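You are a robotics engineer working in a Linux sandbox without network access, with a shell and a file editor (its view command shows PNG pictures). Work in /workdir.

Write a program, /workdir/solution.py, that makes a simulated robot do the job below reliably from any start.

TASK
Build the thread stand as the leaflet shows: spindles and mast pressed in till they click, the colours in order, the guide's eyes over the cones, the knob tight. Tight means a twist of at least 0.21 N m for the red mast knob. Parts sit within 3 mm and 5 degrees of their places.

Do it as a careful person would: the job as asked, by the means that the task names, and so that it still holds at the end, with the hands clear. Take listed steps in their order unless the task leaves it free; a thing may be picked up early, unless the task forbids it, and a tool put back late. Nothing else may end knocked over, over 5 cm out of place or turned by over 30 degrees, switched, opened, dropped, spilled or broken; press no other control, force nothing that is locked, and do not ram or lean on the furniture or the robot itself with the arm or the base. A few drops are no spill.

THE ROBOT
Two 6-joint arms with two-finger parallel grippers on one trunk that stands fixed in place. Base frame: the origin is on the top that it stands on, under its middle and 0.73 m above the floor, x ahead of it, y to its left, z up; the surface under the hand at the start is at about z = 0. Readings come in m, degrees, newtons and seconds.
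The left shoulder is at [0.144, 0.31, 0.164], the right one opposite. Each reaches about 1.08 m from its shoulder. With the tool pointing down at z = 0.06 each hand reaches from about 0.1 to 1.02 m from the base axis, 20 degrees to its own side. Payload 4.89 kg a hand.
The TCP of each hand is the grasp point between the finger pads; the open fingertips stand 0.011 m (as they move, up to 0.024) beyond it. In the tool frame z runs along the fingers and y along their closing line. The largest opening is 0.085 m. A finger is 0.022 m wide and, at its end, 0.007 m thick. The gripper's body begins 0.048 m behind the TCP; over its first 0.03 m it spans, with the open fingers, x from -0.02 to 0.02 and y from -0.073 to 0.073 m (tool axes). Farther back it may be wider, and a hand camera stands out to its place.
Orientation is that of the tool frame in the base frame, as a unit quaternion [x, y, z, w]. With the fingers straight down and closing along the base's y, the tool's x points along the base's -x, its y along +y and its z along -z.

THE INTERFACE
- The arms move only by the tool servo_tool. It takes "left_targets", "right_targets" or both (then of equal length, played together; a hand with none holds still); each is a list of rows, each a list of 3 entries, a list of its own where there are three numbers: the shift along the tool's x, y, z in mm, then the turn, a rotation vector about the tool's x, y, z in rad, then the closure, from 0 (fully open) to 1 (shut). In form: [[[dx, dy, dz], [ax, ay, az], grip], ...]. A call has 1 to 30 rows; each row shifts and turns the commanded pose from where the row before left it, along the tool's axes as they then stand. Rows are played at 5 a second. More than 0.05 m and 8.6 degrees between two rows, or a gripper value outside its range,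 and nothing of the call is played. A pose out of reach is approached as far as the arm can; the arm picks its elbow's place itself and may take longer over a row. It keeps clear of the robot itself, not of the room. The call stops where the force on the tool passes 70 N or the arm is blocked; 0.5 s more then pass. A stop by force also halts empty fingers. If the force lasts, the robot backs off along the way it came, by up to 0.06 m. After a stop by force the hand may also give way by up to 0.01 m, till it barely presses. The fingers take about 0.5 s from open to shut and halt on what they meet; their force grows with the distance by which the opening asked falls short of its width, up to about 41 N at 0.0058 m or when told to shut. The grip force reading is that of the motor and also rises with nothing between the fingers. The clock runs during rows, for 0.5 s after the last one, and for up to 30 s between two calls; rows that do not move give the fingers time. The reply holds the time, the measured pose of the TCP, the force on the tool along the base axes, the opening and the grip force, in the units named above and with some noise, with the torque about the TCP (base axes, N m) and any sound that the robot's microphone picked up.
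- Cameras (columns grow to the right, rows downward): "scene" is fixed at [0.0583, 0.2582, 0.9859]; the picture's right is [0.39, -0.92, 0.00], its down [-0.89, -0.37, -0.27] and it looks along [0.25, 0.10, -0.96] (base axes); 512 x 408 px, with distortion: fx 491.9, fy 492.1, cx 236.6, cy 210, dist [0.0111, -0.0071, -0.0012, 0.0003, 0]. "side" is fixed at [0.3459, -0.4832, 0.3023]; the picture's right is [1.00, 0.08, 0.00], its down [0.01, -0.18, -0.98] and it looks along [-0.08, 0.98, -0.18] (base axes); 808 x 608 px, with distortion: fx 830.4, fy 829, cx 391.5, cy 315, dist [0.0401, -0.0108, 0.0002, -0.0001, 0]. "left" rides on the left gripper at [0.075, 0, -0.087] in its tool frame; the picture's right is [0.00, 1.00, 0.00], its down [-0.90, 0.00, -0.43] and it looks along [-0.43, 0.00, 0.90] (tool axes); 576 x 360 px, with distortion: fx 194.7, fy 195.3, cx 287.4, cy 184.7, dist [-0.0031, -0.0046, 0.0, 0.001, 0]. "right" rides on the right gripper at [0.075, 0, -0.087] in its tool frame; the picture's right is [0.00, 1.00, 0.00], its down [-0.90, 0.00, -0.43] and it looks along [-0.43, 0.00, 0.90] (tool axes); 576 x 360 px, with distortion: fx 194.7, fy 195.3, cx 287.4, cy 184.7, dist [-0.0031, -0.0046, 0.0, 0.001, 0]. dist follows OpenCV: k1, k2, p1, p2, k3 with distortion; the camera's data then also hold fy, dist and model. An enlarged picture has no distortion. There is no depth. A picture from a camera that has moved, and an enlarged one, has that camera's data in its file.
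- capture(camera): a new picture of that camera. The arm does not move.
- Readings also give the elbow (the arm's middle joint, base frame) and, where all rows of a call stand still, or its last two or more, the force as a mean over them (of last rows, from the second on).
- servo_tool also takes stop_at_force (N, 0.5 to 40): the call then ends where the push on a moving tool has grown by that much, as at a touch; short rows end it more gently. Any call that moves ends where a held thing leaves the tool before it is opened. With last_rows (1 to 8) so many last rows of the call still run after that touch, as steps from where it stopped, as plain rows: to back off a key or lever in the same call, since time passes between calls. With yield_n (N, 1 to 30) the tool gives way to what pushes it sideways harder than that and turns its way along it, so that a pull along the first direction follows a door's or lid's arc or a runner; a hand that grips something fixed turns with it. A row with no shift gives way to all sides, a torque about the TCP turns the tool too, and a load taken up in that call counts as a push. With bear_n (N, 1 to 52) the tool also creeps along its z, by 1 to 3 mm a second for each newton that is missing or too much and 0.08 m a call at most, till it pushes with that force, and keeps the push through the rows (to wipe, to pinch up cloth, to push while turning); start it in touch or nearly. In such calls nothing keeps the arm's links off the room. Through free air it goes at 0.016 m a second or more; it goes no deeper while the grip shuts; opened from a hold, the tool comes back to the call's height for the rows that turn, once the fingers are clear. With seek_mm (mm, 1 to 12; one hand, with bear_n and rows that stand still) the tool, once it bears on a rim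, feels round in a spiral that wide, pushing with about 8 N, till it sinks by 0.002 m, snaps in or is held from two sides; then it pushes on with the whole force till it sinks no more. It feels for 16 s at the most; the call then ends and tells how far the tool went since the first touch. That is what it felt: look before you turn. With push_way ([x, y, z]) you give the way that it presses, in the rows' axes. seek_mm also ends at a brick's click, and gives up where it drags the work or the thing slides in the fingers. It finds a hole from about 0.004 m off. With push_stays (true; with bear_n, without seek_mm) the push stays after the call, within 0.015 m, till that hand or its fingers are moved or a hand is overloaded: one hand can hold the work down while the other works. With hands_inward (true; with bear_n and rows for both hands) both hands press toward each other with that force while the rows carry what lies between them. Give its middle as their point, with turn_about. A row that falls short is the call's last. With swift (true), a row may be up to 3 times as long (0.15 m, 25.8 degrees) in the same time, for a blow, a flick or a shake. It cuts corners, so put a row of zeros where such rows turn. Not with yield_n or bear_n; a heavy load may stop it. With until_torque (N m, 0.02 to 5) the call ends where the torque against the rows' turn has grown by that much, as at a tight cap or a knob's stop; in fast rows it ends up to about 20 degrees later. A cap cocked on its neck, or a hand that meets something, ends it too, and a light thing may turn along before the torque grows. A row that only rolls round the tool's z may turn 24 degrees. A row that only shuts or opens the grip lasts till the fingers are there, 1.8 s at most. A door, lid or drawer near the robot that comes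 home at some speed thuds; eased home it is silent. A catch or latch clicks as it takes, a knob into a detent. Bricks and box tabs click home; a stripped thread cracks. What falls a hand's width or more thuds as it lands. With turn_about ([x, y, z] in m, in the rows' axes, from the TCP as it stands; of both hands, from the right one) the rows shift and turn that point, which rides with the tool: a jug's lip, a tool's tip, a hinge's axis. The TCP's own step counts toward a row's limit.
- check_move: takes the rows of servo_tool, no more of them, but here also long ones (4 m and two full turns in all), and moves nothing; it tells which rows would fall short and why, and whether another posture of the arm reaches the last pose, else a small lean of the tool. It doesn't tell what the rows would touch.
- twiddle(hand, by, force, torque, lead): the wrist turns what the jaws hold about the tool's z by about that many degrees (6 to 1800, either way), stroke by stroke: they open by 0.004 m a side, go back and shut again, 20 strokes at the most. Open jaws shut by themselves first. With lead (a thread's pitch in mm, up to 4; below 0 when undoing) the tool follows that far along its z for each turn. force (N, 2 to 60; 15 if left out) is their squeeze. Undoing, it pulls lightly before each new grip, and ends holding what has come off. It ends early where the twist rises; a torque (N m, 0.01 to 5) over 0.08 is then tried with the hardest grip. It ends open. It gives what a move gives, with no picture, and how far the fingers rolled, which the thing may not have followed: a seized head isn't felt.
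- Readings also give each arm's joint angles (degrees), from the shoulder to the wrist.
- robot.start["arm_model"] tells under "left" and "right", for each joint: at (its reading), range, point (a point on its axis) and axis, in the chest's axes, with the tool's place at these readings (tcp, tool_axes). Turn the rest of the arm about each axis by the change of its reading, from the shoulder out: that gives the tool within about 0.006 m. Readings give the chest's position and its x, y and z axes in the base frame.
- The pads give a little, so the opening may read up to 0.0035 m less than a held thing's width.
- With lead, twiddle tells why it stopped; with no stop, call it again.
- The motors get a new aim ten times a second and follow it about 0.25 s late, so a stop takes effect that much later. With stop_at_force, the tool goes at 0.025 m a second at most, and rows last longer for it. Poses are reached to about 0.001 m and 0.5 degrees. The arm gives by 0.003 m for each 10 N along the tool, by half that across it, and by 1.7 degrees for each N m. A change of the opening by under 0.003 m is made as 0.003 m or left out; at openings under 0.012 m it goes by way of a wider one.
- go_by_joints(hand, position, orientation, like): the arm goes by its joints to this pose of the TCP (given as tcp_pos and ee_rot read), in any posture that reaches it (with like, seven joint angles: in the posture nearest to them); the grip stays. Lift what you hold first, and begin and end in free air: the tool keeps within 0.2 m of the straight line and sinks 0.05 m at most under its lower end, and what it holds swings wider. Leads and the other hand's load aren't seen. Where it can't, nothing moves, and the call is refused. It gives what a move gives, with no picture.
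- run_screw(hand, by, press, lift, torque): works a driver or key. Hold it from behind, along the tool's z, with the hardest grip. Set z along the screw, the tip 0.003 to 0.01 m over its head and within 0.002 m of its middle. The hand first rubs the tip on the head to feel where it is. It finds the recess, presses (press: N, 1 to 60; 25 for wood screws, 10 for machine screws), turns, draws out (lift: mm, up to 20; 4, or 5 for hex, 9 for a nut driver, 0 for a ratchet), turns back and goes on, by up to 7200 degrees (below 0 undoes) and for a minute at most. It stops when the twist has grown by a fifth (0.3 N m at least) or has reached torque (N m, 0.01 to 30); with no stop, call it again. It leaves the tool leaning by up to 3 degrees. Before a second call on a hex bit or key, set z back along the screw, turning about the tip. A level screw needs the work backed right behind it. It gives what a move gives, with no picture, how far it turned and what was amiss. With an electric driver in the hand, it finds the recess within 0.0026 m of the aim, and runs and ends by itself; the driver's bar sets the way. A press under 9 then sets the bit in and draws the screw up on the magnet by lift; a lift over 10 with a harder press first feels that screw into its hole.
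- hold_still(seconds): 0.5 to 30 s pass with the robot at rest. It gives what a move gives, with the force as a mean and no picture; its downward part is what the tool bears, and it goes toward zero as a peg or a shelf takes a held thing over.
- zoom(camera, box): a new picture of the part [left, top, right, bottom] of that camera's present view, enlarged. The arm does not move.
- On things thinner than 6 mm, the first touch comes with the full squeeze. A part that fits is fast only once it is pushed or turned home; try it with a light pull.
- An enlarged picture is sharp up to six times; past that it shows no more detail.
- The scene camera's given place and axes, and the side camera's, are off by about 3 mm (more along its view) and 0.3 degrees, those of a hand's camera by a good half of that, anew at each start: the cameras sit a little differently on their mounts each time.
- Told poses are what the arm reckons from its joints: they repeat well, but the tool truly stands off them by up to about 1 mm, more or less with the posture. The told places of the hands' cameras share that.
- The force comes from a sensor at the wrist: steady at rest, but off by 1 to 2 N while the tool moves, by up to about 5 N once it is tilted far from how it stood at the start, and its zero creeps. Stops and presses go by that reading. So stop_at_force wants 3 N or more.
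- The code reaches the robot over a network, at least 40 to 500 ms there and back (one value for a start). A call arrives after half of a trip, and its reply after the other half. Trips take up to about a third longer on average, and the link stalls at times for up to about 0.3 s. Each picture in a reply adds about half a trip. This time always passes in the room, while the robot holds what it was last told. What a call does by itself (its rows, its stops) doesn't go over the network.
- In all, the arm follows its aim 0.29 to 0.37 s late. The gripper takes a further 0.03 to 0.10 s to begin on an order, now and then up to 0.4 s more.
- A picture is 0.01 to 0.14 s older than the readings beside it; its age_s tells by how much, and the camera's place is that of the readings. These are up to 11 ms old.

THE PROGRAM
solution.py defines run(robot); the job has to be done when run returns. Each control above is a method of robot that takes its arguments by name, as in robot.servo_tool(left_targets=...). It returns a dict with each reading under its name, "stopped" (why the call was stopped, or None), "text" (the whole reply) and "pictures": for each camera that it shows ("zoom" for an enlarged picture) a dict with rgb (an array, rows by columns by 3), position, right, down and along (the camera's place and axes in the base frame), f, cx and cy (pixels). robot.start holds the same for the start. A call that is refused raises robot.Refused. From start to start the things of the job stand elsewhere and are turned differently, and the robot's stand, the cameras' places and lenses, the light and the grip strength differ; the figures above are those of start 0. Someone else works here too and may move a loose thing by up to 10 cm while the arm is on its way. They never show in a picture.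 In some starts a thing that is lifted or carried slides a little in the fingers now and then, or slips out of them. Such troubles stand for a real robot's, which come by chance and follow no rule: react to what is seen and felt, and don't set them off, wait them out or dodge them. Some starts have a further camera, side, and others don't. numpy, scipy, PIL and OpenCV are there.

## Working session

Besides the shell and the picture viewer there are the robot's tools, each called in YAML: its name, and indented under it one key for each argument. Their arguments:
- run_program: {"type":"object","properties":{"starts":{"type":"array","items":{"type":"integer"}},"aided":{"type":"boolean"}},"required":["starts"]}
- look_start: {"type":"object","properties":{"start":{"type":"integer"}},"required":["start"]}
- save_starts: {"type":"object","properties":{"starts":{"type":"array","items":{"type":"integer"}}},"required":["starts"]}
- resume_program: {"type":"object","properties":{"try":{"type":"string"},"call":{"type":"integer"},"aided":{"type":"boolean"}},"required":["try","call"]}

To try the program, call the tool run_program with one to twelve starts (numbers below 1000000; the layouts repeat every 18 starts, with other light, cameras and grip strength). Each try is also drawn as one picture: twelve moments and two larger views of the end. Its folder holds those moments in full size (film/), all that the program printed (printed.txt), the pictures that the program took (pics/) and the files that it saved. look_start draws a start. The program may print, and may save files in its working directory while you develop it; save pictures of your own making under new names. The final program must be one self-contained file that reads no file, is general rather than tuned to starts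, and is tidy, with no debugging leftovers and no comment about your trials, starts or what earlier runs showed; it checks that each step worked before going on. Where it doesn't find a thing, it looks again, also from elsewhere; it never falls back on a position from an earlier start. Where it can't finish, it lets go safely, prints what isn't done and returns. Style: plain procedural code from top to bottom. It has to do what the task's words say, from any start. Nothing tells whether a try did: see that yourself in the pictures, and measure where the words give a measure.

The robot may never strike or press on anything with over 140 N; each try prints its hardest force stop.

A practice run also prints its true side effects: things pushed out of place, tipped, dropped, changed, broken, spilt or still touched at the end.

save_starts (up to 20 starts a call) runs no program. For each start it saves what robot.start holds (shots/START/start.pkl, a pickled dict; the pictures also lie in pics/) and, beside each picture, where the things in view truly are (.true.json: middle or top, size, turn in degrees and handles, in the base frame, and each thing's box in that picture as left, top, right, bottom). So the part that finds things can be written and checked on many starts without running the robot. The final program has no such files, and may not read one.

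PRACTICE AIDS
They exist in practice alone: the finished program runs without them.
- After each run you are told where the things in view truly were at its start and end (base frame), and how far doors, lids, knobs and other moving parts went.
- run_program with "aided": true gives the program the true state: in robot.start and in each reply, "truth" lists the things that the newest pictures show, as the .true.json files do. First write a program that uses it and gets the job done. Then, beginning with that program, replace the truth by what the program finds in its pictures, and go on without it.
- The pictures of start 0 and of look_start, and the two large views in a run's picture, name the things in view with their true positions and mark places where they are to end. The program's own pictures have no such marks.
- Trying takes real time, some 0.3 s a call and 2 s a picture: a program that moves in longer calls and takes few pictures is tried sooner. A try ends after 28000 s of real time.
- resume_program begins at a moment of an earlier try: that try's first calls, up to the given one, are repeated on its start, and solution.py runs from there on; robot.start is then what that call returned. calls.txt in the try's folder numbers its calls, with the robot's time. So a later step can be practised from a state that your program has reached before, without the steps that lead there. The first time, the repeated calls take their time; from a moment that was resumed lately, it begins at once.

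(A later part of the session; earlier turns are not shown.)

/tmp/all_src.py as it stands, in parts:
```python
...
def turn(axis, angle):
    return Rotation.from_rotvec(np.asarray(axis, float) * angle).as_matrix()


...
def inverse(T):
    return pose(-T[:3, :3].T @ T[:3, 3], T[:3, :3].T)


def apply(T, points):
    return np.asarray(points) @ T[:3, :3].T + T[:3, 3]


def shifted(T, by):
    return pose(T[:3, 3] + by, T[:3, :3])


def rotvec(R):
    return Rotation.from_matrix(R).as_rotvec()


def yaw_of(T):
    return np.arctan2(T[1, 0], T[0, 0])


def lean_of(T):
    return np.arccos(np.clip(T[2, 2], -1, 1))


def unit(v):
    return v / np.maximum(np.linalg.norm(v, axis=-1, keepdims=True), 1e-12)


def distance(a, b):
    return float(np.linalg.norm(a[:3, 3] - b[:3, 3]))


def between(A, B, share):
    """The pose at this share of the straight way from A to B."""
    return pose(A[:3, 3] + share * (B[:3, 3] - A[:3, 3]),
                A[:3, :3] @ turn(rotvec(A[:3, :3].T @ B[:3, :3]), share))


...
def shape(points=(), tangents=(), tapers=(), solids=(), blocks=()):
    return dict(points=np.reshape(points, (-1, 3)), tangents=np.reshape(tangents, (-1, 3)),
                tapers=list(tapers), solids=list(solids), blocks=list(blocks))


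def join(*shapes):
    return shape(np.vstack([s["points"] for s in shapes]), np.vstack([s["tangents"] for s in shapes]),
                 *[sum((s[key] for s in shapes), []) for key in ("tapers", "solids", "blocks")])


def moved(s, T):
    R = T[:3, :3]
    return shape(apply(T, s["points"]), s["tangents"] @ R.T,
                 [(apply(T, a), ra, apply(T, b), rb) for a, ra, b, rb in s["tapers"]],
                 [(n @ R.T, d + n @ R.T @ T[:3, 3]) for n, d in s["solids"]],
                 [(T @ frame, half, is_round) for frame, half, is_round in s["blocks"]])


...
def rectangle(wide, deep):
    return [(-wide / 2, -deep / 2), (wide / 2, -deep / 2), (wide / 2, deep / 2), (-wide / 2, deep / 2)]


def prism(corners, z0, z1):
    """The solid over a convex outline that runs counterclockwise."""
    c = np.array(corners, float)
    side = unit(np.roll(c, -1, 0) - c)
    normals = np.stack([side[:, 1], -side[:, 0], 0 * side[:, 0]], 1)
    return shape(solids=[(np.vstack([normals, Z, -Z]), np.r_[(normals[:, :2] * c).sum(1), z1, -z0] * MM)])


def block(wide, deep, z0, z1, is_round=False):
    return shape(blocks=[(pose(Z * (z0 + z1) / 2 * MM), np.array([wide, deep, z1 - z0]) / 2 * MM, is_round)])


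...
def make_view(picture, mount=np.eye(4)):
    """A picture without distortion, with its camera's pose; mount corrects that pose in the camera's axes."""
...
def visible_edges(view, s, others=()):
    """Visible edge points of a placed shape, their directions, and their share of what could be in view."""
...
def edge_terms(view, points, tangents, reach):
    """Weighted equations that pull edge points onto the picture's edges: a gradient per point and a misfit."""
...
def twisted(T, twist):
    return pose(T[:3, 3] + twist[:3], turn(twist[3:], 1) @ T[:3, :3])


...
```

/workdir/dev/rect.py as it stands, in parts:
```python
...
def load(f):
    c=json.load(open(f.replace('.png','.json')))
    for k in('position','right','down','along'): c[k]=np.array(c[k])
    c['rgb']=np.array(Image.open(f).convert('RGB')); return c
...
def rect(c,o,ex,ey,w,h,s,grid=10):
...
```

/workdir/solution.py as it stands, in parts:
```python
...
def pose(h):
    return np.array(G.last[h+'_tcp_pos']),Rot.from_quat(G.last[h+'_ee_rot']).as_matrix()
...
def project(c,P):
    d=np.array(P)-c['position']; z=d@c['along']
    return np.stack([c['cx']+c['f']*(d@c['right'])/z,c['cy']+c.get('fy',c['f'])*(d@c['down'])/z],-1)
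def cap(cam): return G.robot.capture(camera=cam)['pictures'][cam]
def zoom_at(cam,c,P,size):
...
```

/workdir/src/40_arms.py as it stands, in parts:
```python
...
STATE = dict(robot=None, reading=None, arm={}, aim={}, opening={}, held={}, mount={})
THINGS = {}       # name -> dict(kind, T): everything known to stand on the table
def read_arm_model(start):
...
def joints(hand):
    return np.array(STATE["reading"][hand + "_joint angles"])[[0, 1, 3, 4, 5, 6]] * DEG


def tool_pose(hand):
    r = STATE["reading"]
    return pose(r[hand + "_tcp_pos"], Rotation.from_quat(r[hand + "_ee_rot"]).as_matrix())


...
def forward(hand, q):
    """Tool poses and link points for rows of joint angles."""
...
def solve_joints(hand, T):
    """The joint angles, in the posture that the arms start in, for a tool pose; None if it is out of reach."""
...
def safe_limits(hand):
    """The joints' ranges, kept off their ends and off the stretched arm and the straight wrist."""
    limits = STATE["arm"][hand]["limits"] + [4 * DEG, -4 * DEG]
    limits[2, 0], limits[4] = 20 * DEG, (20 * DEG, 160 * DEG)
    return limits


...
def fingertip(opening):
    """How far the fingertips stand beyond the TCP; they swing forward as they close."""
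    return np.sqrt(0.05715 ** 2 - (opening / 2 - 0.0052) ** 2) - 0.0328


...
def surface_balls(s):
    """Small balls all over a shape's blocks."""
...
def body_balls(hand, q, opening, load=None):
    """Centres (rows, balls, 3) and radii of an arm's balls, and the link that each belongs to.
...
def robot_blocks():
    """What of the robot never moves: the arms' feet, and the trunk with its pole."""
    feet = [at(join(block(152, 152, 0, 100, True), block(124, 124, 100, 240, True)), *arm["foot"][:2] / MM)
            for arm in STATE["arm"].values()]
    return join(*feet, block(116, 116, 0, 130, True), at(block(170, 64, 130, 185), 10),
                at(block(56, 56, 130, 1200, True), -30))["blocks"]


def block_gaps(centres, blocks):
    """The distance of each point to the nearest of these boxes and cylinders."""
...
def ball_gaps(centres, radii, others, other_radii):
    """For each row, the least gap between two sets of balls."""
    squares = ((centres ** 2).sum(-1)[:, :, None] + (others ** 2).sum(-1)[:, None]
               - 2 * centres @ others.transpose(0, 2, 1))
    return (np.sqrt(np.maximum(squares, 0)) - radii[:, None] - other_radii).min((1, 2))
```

View /workdir/v/a.png

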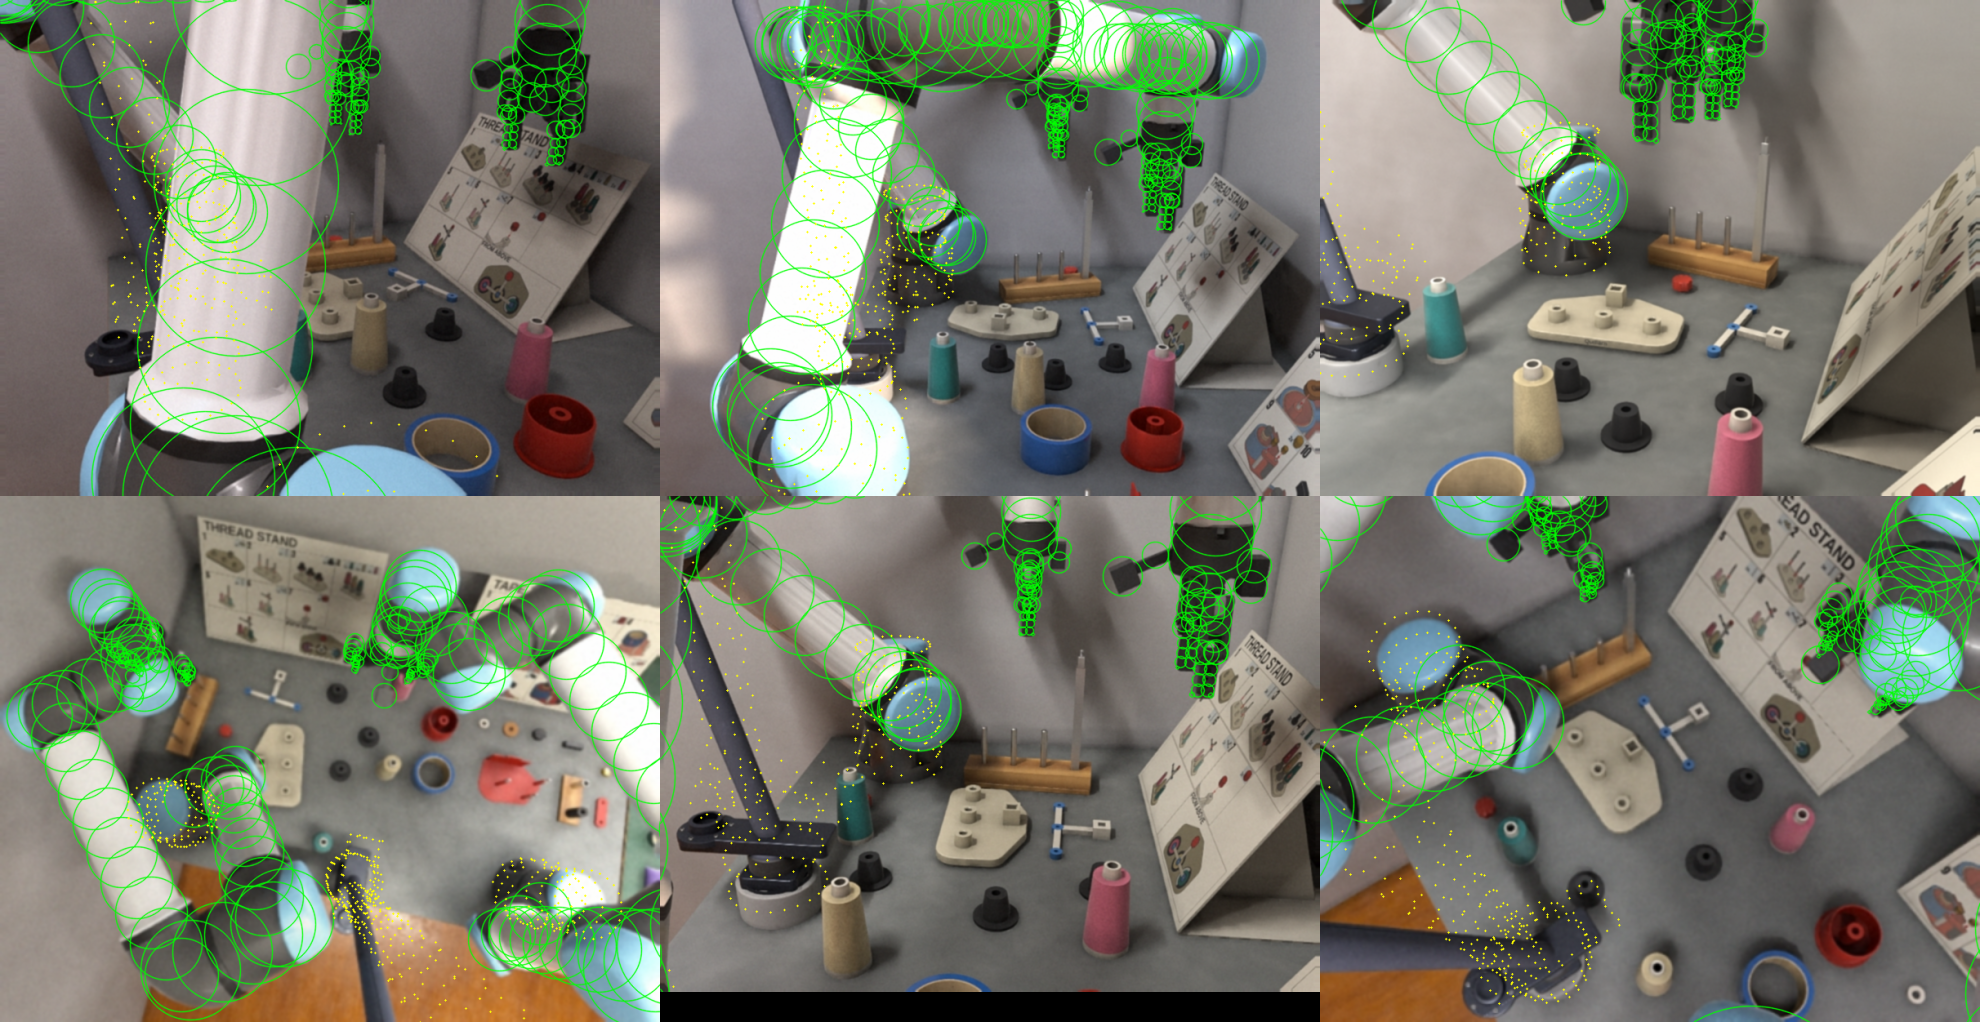

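```bash
cd /workdir; cat > /tmp/a.py <<'E'
import sys; sys.path.insert(0,'dev')
from rect import *
r=[]
for i in (16,15,3,13):
    r.append(rect(load(f'shots/{i}/pics/000_side.png'),(0,0,.3),(1,0,0),(0,0,1),400,640,1,50))
r2=[rect(load(f'shots/16/pics/000_side.png'),(.579,-.01,.15),(1,0,0),(0,0,1),266.7,320,1.5,25),rect(load(f'shots/15/pics/000_side.png'),(.579,-.01,.15),(1,0,0),(0,0,1),266.7,320,1.5,25),
 rect(load(f'shots/7/pics/000_scene.png'),(0,0,.11),(1,0,0),(0,1,0),266.7,320,1.5,25),rect(load(f'shots/16/pics/000_scene.png'),(0,0,.11),(1,0,0),(0,1,0),266.7,320,1.5,25)]
Image.fromarray(np.vstack([np.hstack(r),np.hstack(r2)])).save('v/a.png')
E
python3 /tmp/a.py; grep -h -o '"name": "[a-z ]*leaflet"[^}]*' shots/*/pics/*.true.json | cut -c1-130 | sort | uniq | head -4
```

```text
"name": "thread stand leaflet", "centre": [0.579, 0.2, 0.133], "size": [0.42, 0.193, 0.265], "yaw": -90.0, "tilt": 0, "foot_top_z"
"name": "thread stand leaflet", "centre": [0.61, 0.229, 0.133], "size": [0.42, 0.193, 0.265], "yaw": -92.0, "tilt": 0, "foot_top_z
"name": "thread stand leaflet", "centre": [0.613, 0.238, 0.133], "size": [0.42, 0.193, 0.265], "yaw": -90.0, "tilt": 0, "foot_top_
"name": "thread stand leaflet", "centre": [0.614, 0.225, 0.133], "size": [0.42, 0.193, 0.265], "yaw": -93.0, "tilt": 0, "foot_top_
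```

View /workdir/v/a.png

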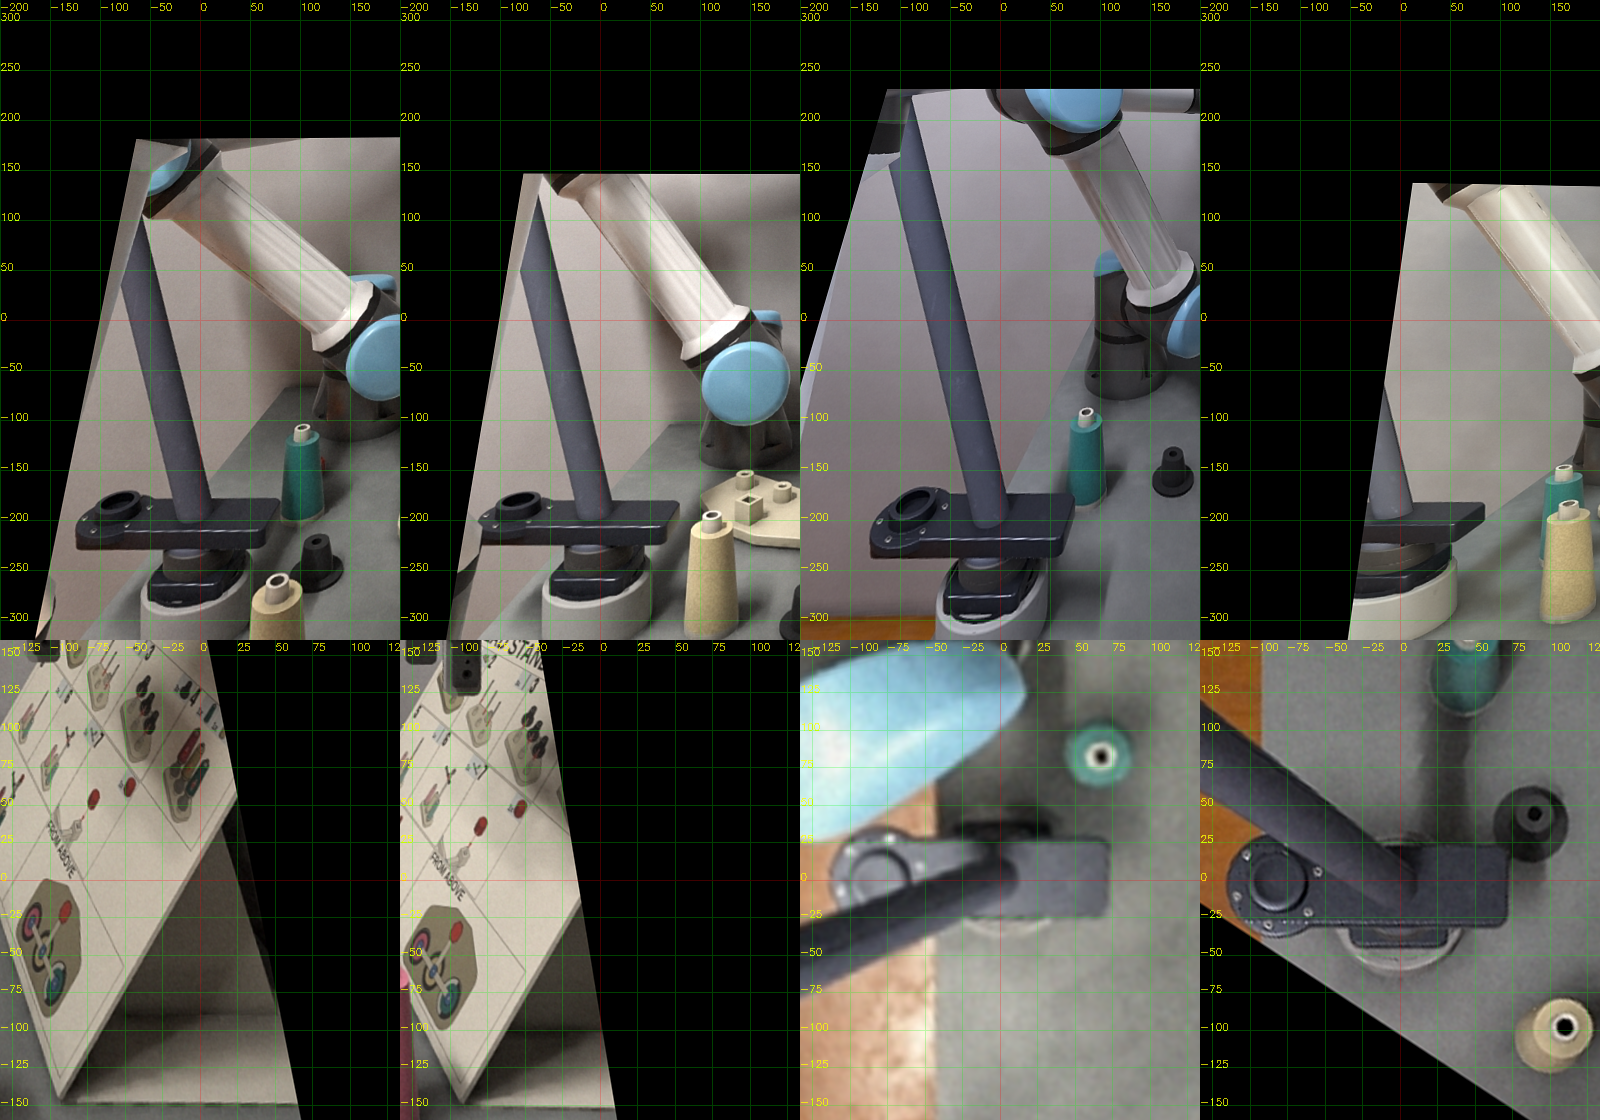

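```bash
cd /workdir; python3 - <<'E'
import re
s=open('src/40_arms.py').read()
s=s.replace('''    return join(*feet, block(116, 116, 0, 130, True), at(block(170, 64, 130, 185), 10),
                at(block(56, 56, 130, 1200, True), -30))["blocks"]''','''    pole = moved(block(42, 42, 0, 1000, True), pose((-0.008, 0, 0.1), turn(Y, -12.5 * DEG)))
    return join(*feet, block(112, 112, 0, 85, True), at(block(196, 60, 80, 110), -23), pole)["blocks"]''')
open('src/40_arms.py','w').write(s)
E
cat > src/50_paths.py <<'E'


# ---------------------------------------------------------------- clearance and paths

ROOM = dict(wall=None, cameras=[])
RANDOM = np.random.default_rng(0)


class Trouble(Exception):
    """A step did not work out as planned."""


def other(hand):
    return HANDS[hand == "left"]


def placed_shape(name):
    return moved(SHAPES[THINGS[name]["kind"]], THINGS[name]["T"])


def standing(skip=()):
    """The names of the things that stand somewhere and are in no hand."""
    held = [load["name"] for load in STATE["held"].values()]
    return [name for name in THINGS if name not in skip and name not in held and THINGS[name]["T"] is not None]


def room_blocks():
    blocks = [(pose(-Z), np.array([3, 3, 1.0]), False)] + [(pose(p), np.full(3, 0.06), True) for p in ROOM["cameras"]]
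    if ROOM["wall"] is not None:
        blocks.append((pose(Y * (ROOM["wall"] + 0.995)), np.array([3, 1, 3.0]), False))
    return blocks


def load_of(hand):
    load = STATE["held"].get(hand)
    return load and (THINGS[load["name"]]["kind"], load["grip"])


def setting(hand, skip=(), alone=False, **changes):
    """Everything that a clearance check needs; alone leaves out the other arm."""
    o = other(hand)
    centres, radii, _ = body_balls(o, joints(o), STATE["opening"][o], load_of(o))
    blocks = room_blocks() + [b for name in standing(skip) for b in placed_shape(name)["blocks"]]
    return dict(dict(hand=hand, opening=STATE["opening"][hand], load=load_of(hand), blocks=blocks,
                     neighbour=None if alone else (centres, radii)), **changes)


def clearance(scene, q):
    """For each row of joint angles, the least room to spare around the arm, its gripper and its load."""
    centres, radii, link = body_balls(scene["hand"], q, scene["opening"], scene["load"])
    room = (block_gaps(centres, scene["blocks"]) - radii).min(1)
    outer, inner, hand = link >= 2, link <= 1, link >= 7
    spare = np.where(link == 8, 0.002, 0.014)
    room = np.minimum(room, (block_gaps(centres[:, outer], robot_blocks()) - (radii + spare)[outer]).min(1))
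    room = np.minimum(room, ball_gaps(centres[:, link >= 5], (radii + spare)[link >= 5], centres[:, inner], radii[inner]))
    room = np.minimum(room, ball_gaps(centres[:, hand], radii[hand], centres[:, link == 3], radii[link == 3]) - 0.01)
    if scene["neighbour"] is not None:
        room = np.minimum(room, ball_gaps(centres, radii + spare, *scene["neighbour"]))
    return room


def straight(hand, *poses, step=0.012):
    """Joint angles along straight lines through tool poses; None if a piece is out of reach."""
    path = [solve_joints(hand, poses[0])]
    for A, B in zip(poses, poses[1:]):
        n = 1 + int(max(distance(A, B) / step, np.linalg.norm(rotvec(A[:3, :3].T @ B[:3, :3])) * 0.15 / step))
        path += [solve_joints(hand, between(A, B, (i + 1) / n)) for i in range(n)]
    if any(q is None for q in path) or np.abs(np.diff(path, axis=0)).max(initial=0) > 25 * DEG:
        return None
    return np.array(path)


def sweep(q0, q1):
    """Joint angles from q0 to q1 in steps of about a centimetre at the hand."""
    n = 1 + int(np.linalg.norm((q1 - q0) * [0.7, 0.7, 0.6, 0.4, 0.4, 0.12]) / 0.014)
    return np.linspace(q0, q1, n + 1)


def is_clear(scene, path, margin):
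    return all(clearance(scene, piece).min() >= margin for piece in (path[len(path) // 8::6], path) if len(piece))


def path_length(hand, path):
    return np.linalg.norm(np.diff(forward(hand, path)[0][:, :3, 3], axis=0), axis=1).sum()


def way_out(scene, q, margin):
    """A short way from q to where there is this much room, which never comes nearer to things than it starts."""
    hand, room = scene["hand"], clearance(scene, q)[0]
    best, T = (room, np.array([q])), forward(hand, q)[0][0]
    outward = unit((T[:3, 3] - STATE["arm"][hand]["foot"]) * [1, 1, 0])
    for far in (0.02, 0.04, 0.07, 0.11, 0.16):
        for way in (Z, -T[:3, 2], unit(Z + outward), outward, unit(Z - Y), unit(Z - X), unit(Z - outward)):
            if best[0] >= margin:
                return best
            path = straight(hand, T, shifted(T, far * way))
            rooms = clearance(scene, path) if path is not None else [-1]
            if min(rooms) >= min(room, 0.004) - MM and rooms[-1] > best[0] + 2 * MM:
                best = rooms[-1], path
    return best


def search_path(scene, q0, q1, margin):
    """Grows a tree from each end till the two meet, then cuts the corners."""
    limits = safe_limits(scene["hand"])
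    low = np.maximum(np.minimum(q0, q1) - 0.7, limits[:, 0])
    high = np.minimum(np.maximum(q0, q1) + 0.7, limits[:, 1])
    trees = [[[q0]], [[q1]]]
    for attempt in range(300):
        goal, branches = RANDOM.uniform(low, high), [None, None]
        for side in (attempt % 2, 1 - attempt % 2):
            branch = min(trees[side], key=lambda b: np.linalg.norm((b[-1] - goal) * [1, 1, 1, 0.6, 0.6, 0.2]))
            steps = sweep(branch[-1], goal)[::2]
            blocked = np.flatnonzero(clearance(scene, steps) < margin)
            if len(blocked) and blocked[0] < 4:
                break
            goal = steps[blocked[0] - 2] if len(blocked) else goal
            branches[side] = branch + [goal]
            trees[side].append(branches[side])
        if None not in branches and np.allclose(branches[0][-1], branches[1][-1]):
            corners = branches[0] + branches[1][-2::-1]
            path = np.vstack([sweep(a, b) for a, b in zip(corners, corners[1:])])
            for _ in range(25):
                i, j = np.sort(RANDOM.integers(len(path), size=2))
                if is_clear(scene, sweep(path[i], path[j]), margin):
                    path = np.vstack([path[:i], sweep(path[i], path[j]), path[j + 1:]])
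            return path
    return None


def plan_path(scene, q0, q1):
    """Joint angles along a clear way: straight if it can be, else over the things, else around them."""
    hand = scene["hand"]
    T0, T1 = forward(hand, [q0, q1])[0]
    direct = straight(hand, T0, T1) if distance(T0, T1) < 0.15 else None
    ends = clearance(scene, [q0, q1]).min()
    if direct is not None and is_clear(scene, direct, np.clip(ends - 2 * MM, min(ends, 3 * MM) - 1e-4, 0.015)):
        return direct
    for wish in (0.02, 0.008):
        (room0, first), (room1, last) = way_out(scene, q0, wish), way_out(scene, q1, wish)
        margin = min(room0, room1, wish) - MM
        if margin < 0:
            return None
        a, b = first[-1], last[-1]
        ends = forward(hand, [a, b])[0]
        ways = [[a, b]]
        for height in np.arange(min(ends[:, 2, 3]) + 0.04, 0.56, 0.05):
            for bulge in (0, 0.08):
                raised = [solve_joints(hand, shifted(T, Z * max(height - T[2, 3], 0) + bulge * unit(
                    (T[:3, 3] - STATE["arm"][hand]["foot"]) * [1, 1, 0]))) for T in ends]
                if raised[0] is not None and raised[1] is not None:
                    ways.append([a, *raised, b])
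        paths = (np.vstack([sweep(u, v) for u, v in zip(way, way[1:])]) for way in ways)
        path = next((p for p in paths if is_clear(scene, p, margin)), None)
        if path is None:
            path = search_path(scene, a, b, margin)
        if path is not None:
            return np.vstack([first, path, last[::-1]])
    return None


# ---------------------------------------------------------------- moving

def call(control, **arguments):
    reply = getattr(STATE["robot"], control)(**arguments)
    if "t" in reply:
        STATE["reading"] = reply
    return reply


def rows_along(hand, poses, start):
    rows, closure = [], float(np.clip(1 - STATE["opening"][hand] / 0.085, 0, 1))
    if hand in STATE["held"]:
        closure = STATE["held"][hand]["closure"]
    for A, B in zip([start] + list(poses), poses):
        step = inverse(A) @ B
        rows.append([(step[:3, 3] / MM).tolist(), rotvec(step[:3, :3]).tolist(), closure])
    return rows


def play(hand, poses, **options):
    """Sends the tool through poses, one a row; returns the last reply."""
    rows = rows_along(hand, poses, tool_pose(hand))
    for first in range(0, len(rows), 30):
        reply = call("servo_tool", **{hand + "_targets": rows[first:first + 30]}, **options)
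        if reply["stopped"]:
            break
    return reply


def follow(hand, path, goal):
    """Plays a path of joint angles, easing in and out."""
    T = forward(hand, path)[0]
    spin = Rotation.from_matrix(T[:-1, :3, :3].transpose(0, 2, 1) @ T[1:, :3, :3]).magnitude()
    cost = np.maximum.reduce([np.linalg.norm(np.diff(T[:, :3, 3], axis=0), axis=1) / 0.036, spin / (7.5 * DEG),
                              np.abs(np.diff(path, axis=0)).max(1) / (10 * DEG)])
    marks = np.r_[0, np.cumsum(cost + 1e-9)]
    weights = np.r_[0.35, 0.7, np.ones(int(np.ceil(max(marks[-1] - 2.1, 0)))), 0.7, 0.35]
    stops = np.cumsum(weights) / weights.sum() * marks[-1]
    poses = list(forward(hand, np.stack([np.interp(stops, marks, angle) for angle in path.T], 1))[0])
    reply = play(hand, poses[:-1] + [goal])
    if reply["stopped"] or distance(tool_pose(hand), goal) > 0.006:
        raise Trouble(f"the {hand} arm did not get through ({reply['stopped']})")


def travel(hand, goal, skip=()):
    """Takes the tool to a pose along a clear way."""
    q0, q1 = solve_joints(hand, tool_pose(hand)), solve_joints(hand, goal)
    path = None if q1 is None else plan_path(setting(hand, skip), joints(hand) if q0 is None else q0, q1)
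    if path is None:
        raise Trouble(f"no clear way for the {hand} arm")
    follow(hand, path, goal)


def slide(hand, goal, step=0.02, **options):
    """Takes the tool straight to a pose, in rows of at most this length."""
    start = tool_pose(hand)
    angle = np.linalg.norm(rotvec(start[:3, :3].T @ goal[:3, :3]))
    n = 1 + int(max(distance(start, goal) / step, angle / (5 * DEG)))
    return play(hand, [between(start, goal, (i + 1) / n) for i in range(n)], **options)


def set_fingers(hand, opening):
    STATE["opening"][hand] = opening
    return play(hand, [tool_pose(hand)])
E
cat > src/60_looking.py <<'E'


# ---------------------------------------------------------------- looking

HAND_CAMERA = {}     # each hand camera's place in its tool frame, and its lens


def read_cameras(start):
    for name, picture in start["pictures"].items():
        view = make_view(picture)
        if name in HANDS:
            HAND_CAMERA[name] = dict(view, camera=inverse(tool_pose(name)) @ view["told"])
            STATE["mount"][name] = np.eye(4)
        else:
            ROOM["cameras"].append(view["told"][:3, 3])


def hand_view(hand, T):
    """What the hand's camera would be with the tool at T, without a picture."""
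    return dict(HAND_CAMERA[hand], camera=T @ HAND_CAMERA[hand]["camera"] @ STATE["mount"][hand], mask=None, hiders=[])


def gripper_solids(T, opening):
    half, tip = opening / 2 / MM, fingertip(opening) / MM
    pieces = [prism(rectangle(42, 60), -85, -47)]
    for s in (-1, 1):
        pieces += [at(prism(rectangle(24, 15), tip - 42, tip + 1), 0, s * (half + 7)),
                   at(prism(rectangle(40, 40), tip - 80, tip - 37), 0, s * (half + 18))]
    return moved(join(*pieces), T)["solids"]


def mask_arms(view, camera):
    """Marks what the arms hide in a view; a hand's own gripper hides only what lies behind it."""
    view["mask"] = np.zeros(view["image"].shape[:2], np.uint8)
    for hand in HANDS:
        centres, radii, link = body_balls(hand, joints(hand), STATE["reading"][hand + "_width"])
        pixels, depth = project(view, centres[0])
        if hand == camera:
            view["hiders"] = gripper_solids(tool_pose(hand), STATE["reading"][hand + "_width"])
            depth[link >= 5] = 0
        for centre, radius, away in zip(centres[0], radii, depth):
            if away > radius + 0.01:
                rim = project(view, centre + radius * BALL)[0]
                cv2.fillConvexPoly(view["mask"], cv2.convexHull(np.clip(rim, -9999, 9999).astype(np.int32)), 1)
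    view["hiders"] = view["hiders"] + ROBOT_SOLIDS


BALL = unit(np.random.default_rng(1).normal(size=(60, 3)))
ROBOT_SOLIDS = []


def take(camera, box=None):
    """A new view from a camera, or of a part of its picture, enlarged."""
    if box is None:
        picture = call("capture", camera=camera)["pictures"][camera]
    else:
        picture = call("zoom", camera=camera, box=[int(round(v)) for v in box])["pictures"]["zoom"]
    view = make_view(picture, STATE["mount"].get(camera, np.eye(4)))
    mask_arms(view, camera)
    return view


def take_close(hand, points, border=0.012):
    """An enlarged view from a hand's camera that holds these points."""
    view = hand_view(hand, tool_pose(hand))
    pixels, depth = project(view, np.asarray(points))
    size = view["size"]
    low, high = np.clip(pixels.min(0), 0, size), np.clip(pixels.max(0), 0, size)
    extent = high - low + 2 * border * view["f"] / max(np.median(depth), 0.05)
    half = size / 2 * np.clip((extent / size).max(), 1 / 6, 1)
    middle = np.clip((low + high) / 2, half, size - half)
    return take(hand, [*(middle - half), *(middle + half)])


def corners_of(s):
    return surface_balls(s)[:, :3]


def fit_mount(s, T, views, mount, reaches=(6, 4, 2.5, 1.5, 1, 0.7, 0.6)):
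    """Finds how a hand camera truly sits from views of one thing; returns the mount and the thing's pose."""
    prior = np.diag(1 / (np.array([30, 30, 2, 0.15, 0.15, 10, 2, 2, 2, 0.2, 0.2, 0.2]) * np.tile(np.repeat([MM, DEG], 3), 2)) ** 2)
    first = T
    for reach in np.repeat(reaches, 3):
        H = prior.copy()
        g = -prior @ np.r_[T[:3, 3] - first[:3, 3], rotvec(T[:3, :3] @ first[:3, :3].T), mount[:3, 3], rotvec(mount[:3, :3])]
        for view in views:
            view["camera"] = camera = view["told"] @ mount
            points, tangents, _ = visible_edges(view, moved(s, T))
            if len(points):
                gradients, misfit = edge_terms(view, points, tangents, reach * MM)
                own = gradients @ camera[:3, :3]
                J = np.hstack([gradients, np.cross(points - T[:3, 3], gradients),
                               -own, -np.cross(apply(inverse(camera), points), own)])
                H, g = H + J.T @ J, g + J.T @ misfit
        step = np.linalg.solve(H, g)
        T, mount = twisted(T, step[:6]), twisted(mount, step[6:])
    for view in views:
        view["camera"] = view["told"] @ mount
    return mount, T
E
cat > dev/aid.py <<'E'


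# ---- dev helpers (aided)
import pickle, time
KIND={'thread stand base':'base','black cone holder':'holder','steel spindle':'spindle','square mast':'mast','white thread guide':'guide','red mast knob':'knob','spindle block':'rack','pink thread cone':'cone','cream thread cone':'cone','teal thread cone':'cone'}
def P(x,y,z,yaw=0): return pose((x,y,z),turn(Z,yaw*DEG))
def show(T): return f"({T[0,3]*1e3:.1f},{T[1,3]*1e3:.1f},{T[2,3]*1e3:.1f}) yaw {yaw_of(T)/DEG:.1f} lean {lean_of(T)/DEG:.1f}"
def truth_things(truth):
    out={};n={}
    for t in truth:
        k=KIND.get(t['name']);c=t['centre']
        if not k: continue
        T=P(c[0],c[1],c[2]-t['size'][2]/2,t['yaw'])
        if k=='guide': T=T@pose((0,.0295,0))
        if k in('rack',): T=T@P(0,0,0,90)
        name=t['name'].split()[0] if k=='cone' else k
        if k in('holder','spindle'):
            if any(distance(T,o['T'])<.004 for o in out.values() if o['kind']==k): continue
            n[k]=n.get(k,0)+1; name=f'{k} {n[k]}'
        out[name]=dict(kind=k,T=T)
    return out
def tool(p,yaw=0,tilt=0): return pose(p,turn(Z,yaw*DEG)@turn(Y,tilt*DEG)@np.diag([-1.,1,-1]))
KNOWN=('t:','left_','right_','chest','left joints','right joints')
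def rep(h,tag=''):
    r=STATE['reading']; ex=[l for l in r['text'].split('\n') if not l.startswith(KNOWN)]
    print(f"{tag} t{r['t']} p{r[h+'_tcp_pos']} F{r[h+'_ft_force']} M{r[h+'_wrist_torque']} w{r[h+'_width']} g{r[h+'_grasp_force']}",ex if ex else '')
def tr(cam,*words):
    r=call('capture',camera=cam)
    for t in r.get('truth',[]):
        if any(w in t['name'] for w in words): print('   T',t['name'],t['centre'],t['yaw'],t['tilt'],{k:v for k,v in t.items() if k not in('name','centre','yaw','tilt','size','box','foot_top_z')} or '')
def dev_start(robot):
    STATE.update(robot=robot,reading=robot.start); read_arm_model(robot.start); read_cameras(robot.start)
    for h in HANDS: STATE['opening'][h]=.085
    tru=robot.start['truth']
    if isinstance(tru,dict): tru=sum([v if isinstance(v,list) else v['things'] for v in tru.values()],[])
    THINGS.update(truth_things(tru))
    drum=[t for t in tru if t['name']=='red drum'][0]['centre']; ROOM['wall']=drum[1]+.75
    SHAPES['leaf']=moved(at(block(900,120,0,305),0,60),pose((0,0,0),turn(X,-30*DEG)))
    THINGS['leaf']=dict(kind='leaf',T=P(drum[0]+.09,.1,0,-90))
E
cat > dev/x3.py <<'E'
def run(robot):
    dev_start(robot)
    log=[]
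    def shot(h,name):
        v=take_close(h,corners_of(placed_shape(name)))
        log.append(dict(hand=h,name=name,tool=tool_pose(h),width=STATE['reading'][h+'_width'],view={k:(v[k].astype('u1') if k=='image' else v[k]) for k in v if k not in('gx','gy')}))
    def look(h,name,d,yaw,tilt=0,zc=0.02):
        c=THINGS[name]['T'][:3,3]*[1,1,0]+Z*zc
        T=tool(c,yaw,tilt)@pose((0,0,-d))
        q=solve_joints(h,T)
        if q is None or clearance(setting(h),q)[0]<.005: print('skip',h,name,yaw,tilt); return
        try: travel(h,T)
        except Trouble as e: print(e); return
        shot(h,name)
    travel('left',tool((.35,.42,.5)))
    h='right'
    for yaw in (-90,0,90,170): look(h,'base',.17,yaw)
    for yaw in (0,): look(h,'base',.27,yaw)
    for yaw,tilt in ((0,25),(90,-25),(60,20)): look(h,'base',.15,yaw,tilt)
    for yaw,tilt in ((0,0),(90,0),(90,-30),(170,0),(20,-25)): look(h,'guide',.11,yaw,tilt)
    for n in ('holder 1','cream','teal'):
        for yaw,tilt in ((0,0),(120,-20)): look(h,n,.1 if n[0]=='h' else .13,yaw,tilt,.02 if n[0]=='h' else .07)
    travel(h,tool((.3,-.25,.35)))
    for w in(.085,.04,0):
        set_fingers(h,w); v=take_close(h,apply(tool_pose(h),[(0,w/2+.01,.02),(0,-w/2-.01,.02),(.012,0,-.015)]),.005)
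    h='left'
    for yaw in (-90,0,90): look(h,'base',.17,yaw)
    for yaw,tilt in ((0,0),(90,20),(-60,0),(0,25)): look(h,'knob',.1,yaw,tilt)
    for yaw,tilt in ((0,0),(90,20),(-60,0),(-90,-30)): look(h,'mast',.09,yaw,tilt,.22)
    for yaw,tilt in ((0,0),(90,20),(-90,-25)): look(h,'rack',.28,yaw,tilt)
    pickle.dump(log,open('log.pkl','wb'))
    print(STATE['reading']['t'])
E
cat src/*.py dev/aid.py dev/x3.py > solution.py
```

```text
(no output)
```

run_program:
  starts: [4]
  aided: true

```text
start 4: the program ran to its end; ended at 104 s after 58 calls; force stops 0; side effects: none; picture: runs/006_start4/film.png
truly, at the start (base frame, m): thread stand base middle [0.305, 0.254, 0.021], turned -90.0 degrees; black cone holder middle [0.174, 0.047, 0.018], turned 161.0 degrees; pink thread cone middle [0.446, 0.091, 0.054], turned -19.0 degrees; black cone holder middle [0.415, -0.014, 0.018], turned 74.0 degrees; cream thread cone middle [0.354, 0.096, 0.054], turned -21.0 degrees; black cone holder middle [0.192, 0.207, 0.018], turned -10.0 degrees; teal thread cone middle [0.087, 0.131, 0.054], turned -149.0 degrees; white thread guide middle [0.44, 0.231, 0.009], turned -90.0 degrees; steel spindle middle [0.294, 0.436, 0.055], turned -85.0 degrees; steel spindle middle [0.344, 0.441, 0.055], turned -85.0 degrees; steel spindle middle [0.394, 0.445, 0.055], turned -85.0 degrees; square mast middle [0.446, 0.45, 0.124], turned -85.0 degrees; red mast knob middle [0.203, 0.294, 0.01], turned -3.0 degrees; thread stand leaflet middle [0.61, 0.229, 0.133], turned -92.0 degrees; spindle block middle [0.369, 0.443, 0.017], turned -85.0 degrees; red drum middle [0.425, -0.15, 0.026], turned -90.0 degrees
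truly, at the end (base frame, m): thread stand base middle [0.305, 0.254, 0.021], turned -90.0 degrees; black cone holder middle [0.174, 0.047, 0.018], turned 161.0 degrees; pink thread cone middle [0.446, 0.091, 0.054], turned -19.0 degrees; black cone holder middle [0.415, -0.014, 0.018], turned 74.0 degrees; cream thread cone middle [0.354, 0.096, 0.054], turned -21.0 degrees; black cone holder middle [0.192, 0.207, 0.018], turned -10.0 degrees; teal thread cone middle [0.087, 0.131, 0.054], turned -149.0 degrees; white thread guide middle [0.44, 0.231, 0.009], turned -90.0 degrees; steel spindle middle [0.294, 0.436, 0.055], turned -85.0 degrees; steel spindle middle [0.344, 0.441, 0.055], turned -85.0 degrees; steel spindle middle [0.394, 0.445, 0.055], turned -85.0 degrees; square mast middle [0.446, 0.45, 0.124], turned -85.0 degrees; red mast knob middle [0.203, 0.294, 0.01], turned -3.0 degrees; spindle block middle [0.369, 0.443, 0.017], turned -85.0 degrees; blue tape roll middle [0.29, -0.15, 0.024], turned -90.0 degrees; dispenser frame middle [0.312, -0.352, 0.038], turned -90.0 degrees
skip right teal 0 0
skip left knob 0 0
skip left knob 90 20
skip left knob -60 0
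skip left mast 90 20
skip left mast -90 -30
skip left rack 90 20
skip left rack -90 -25
103.6
```

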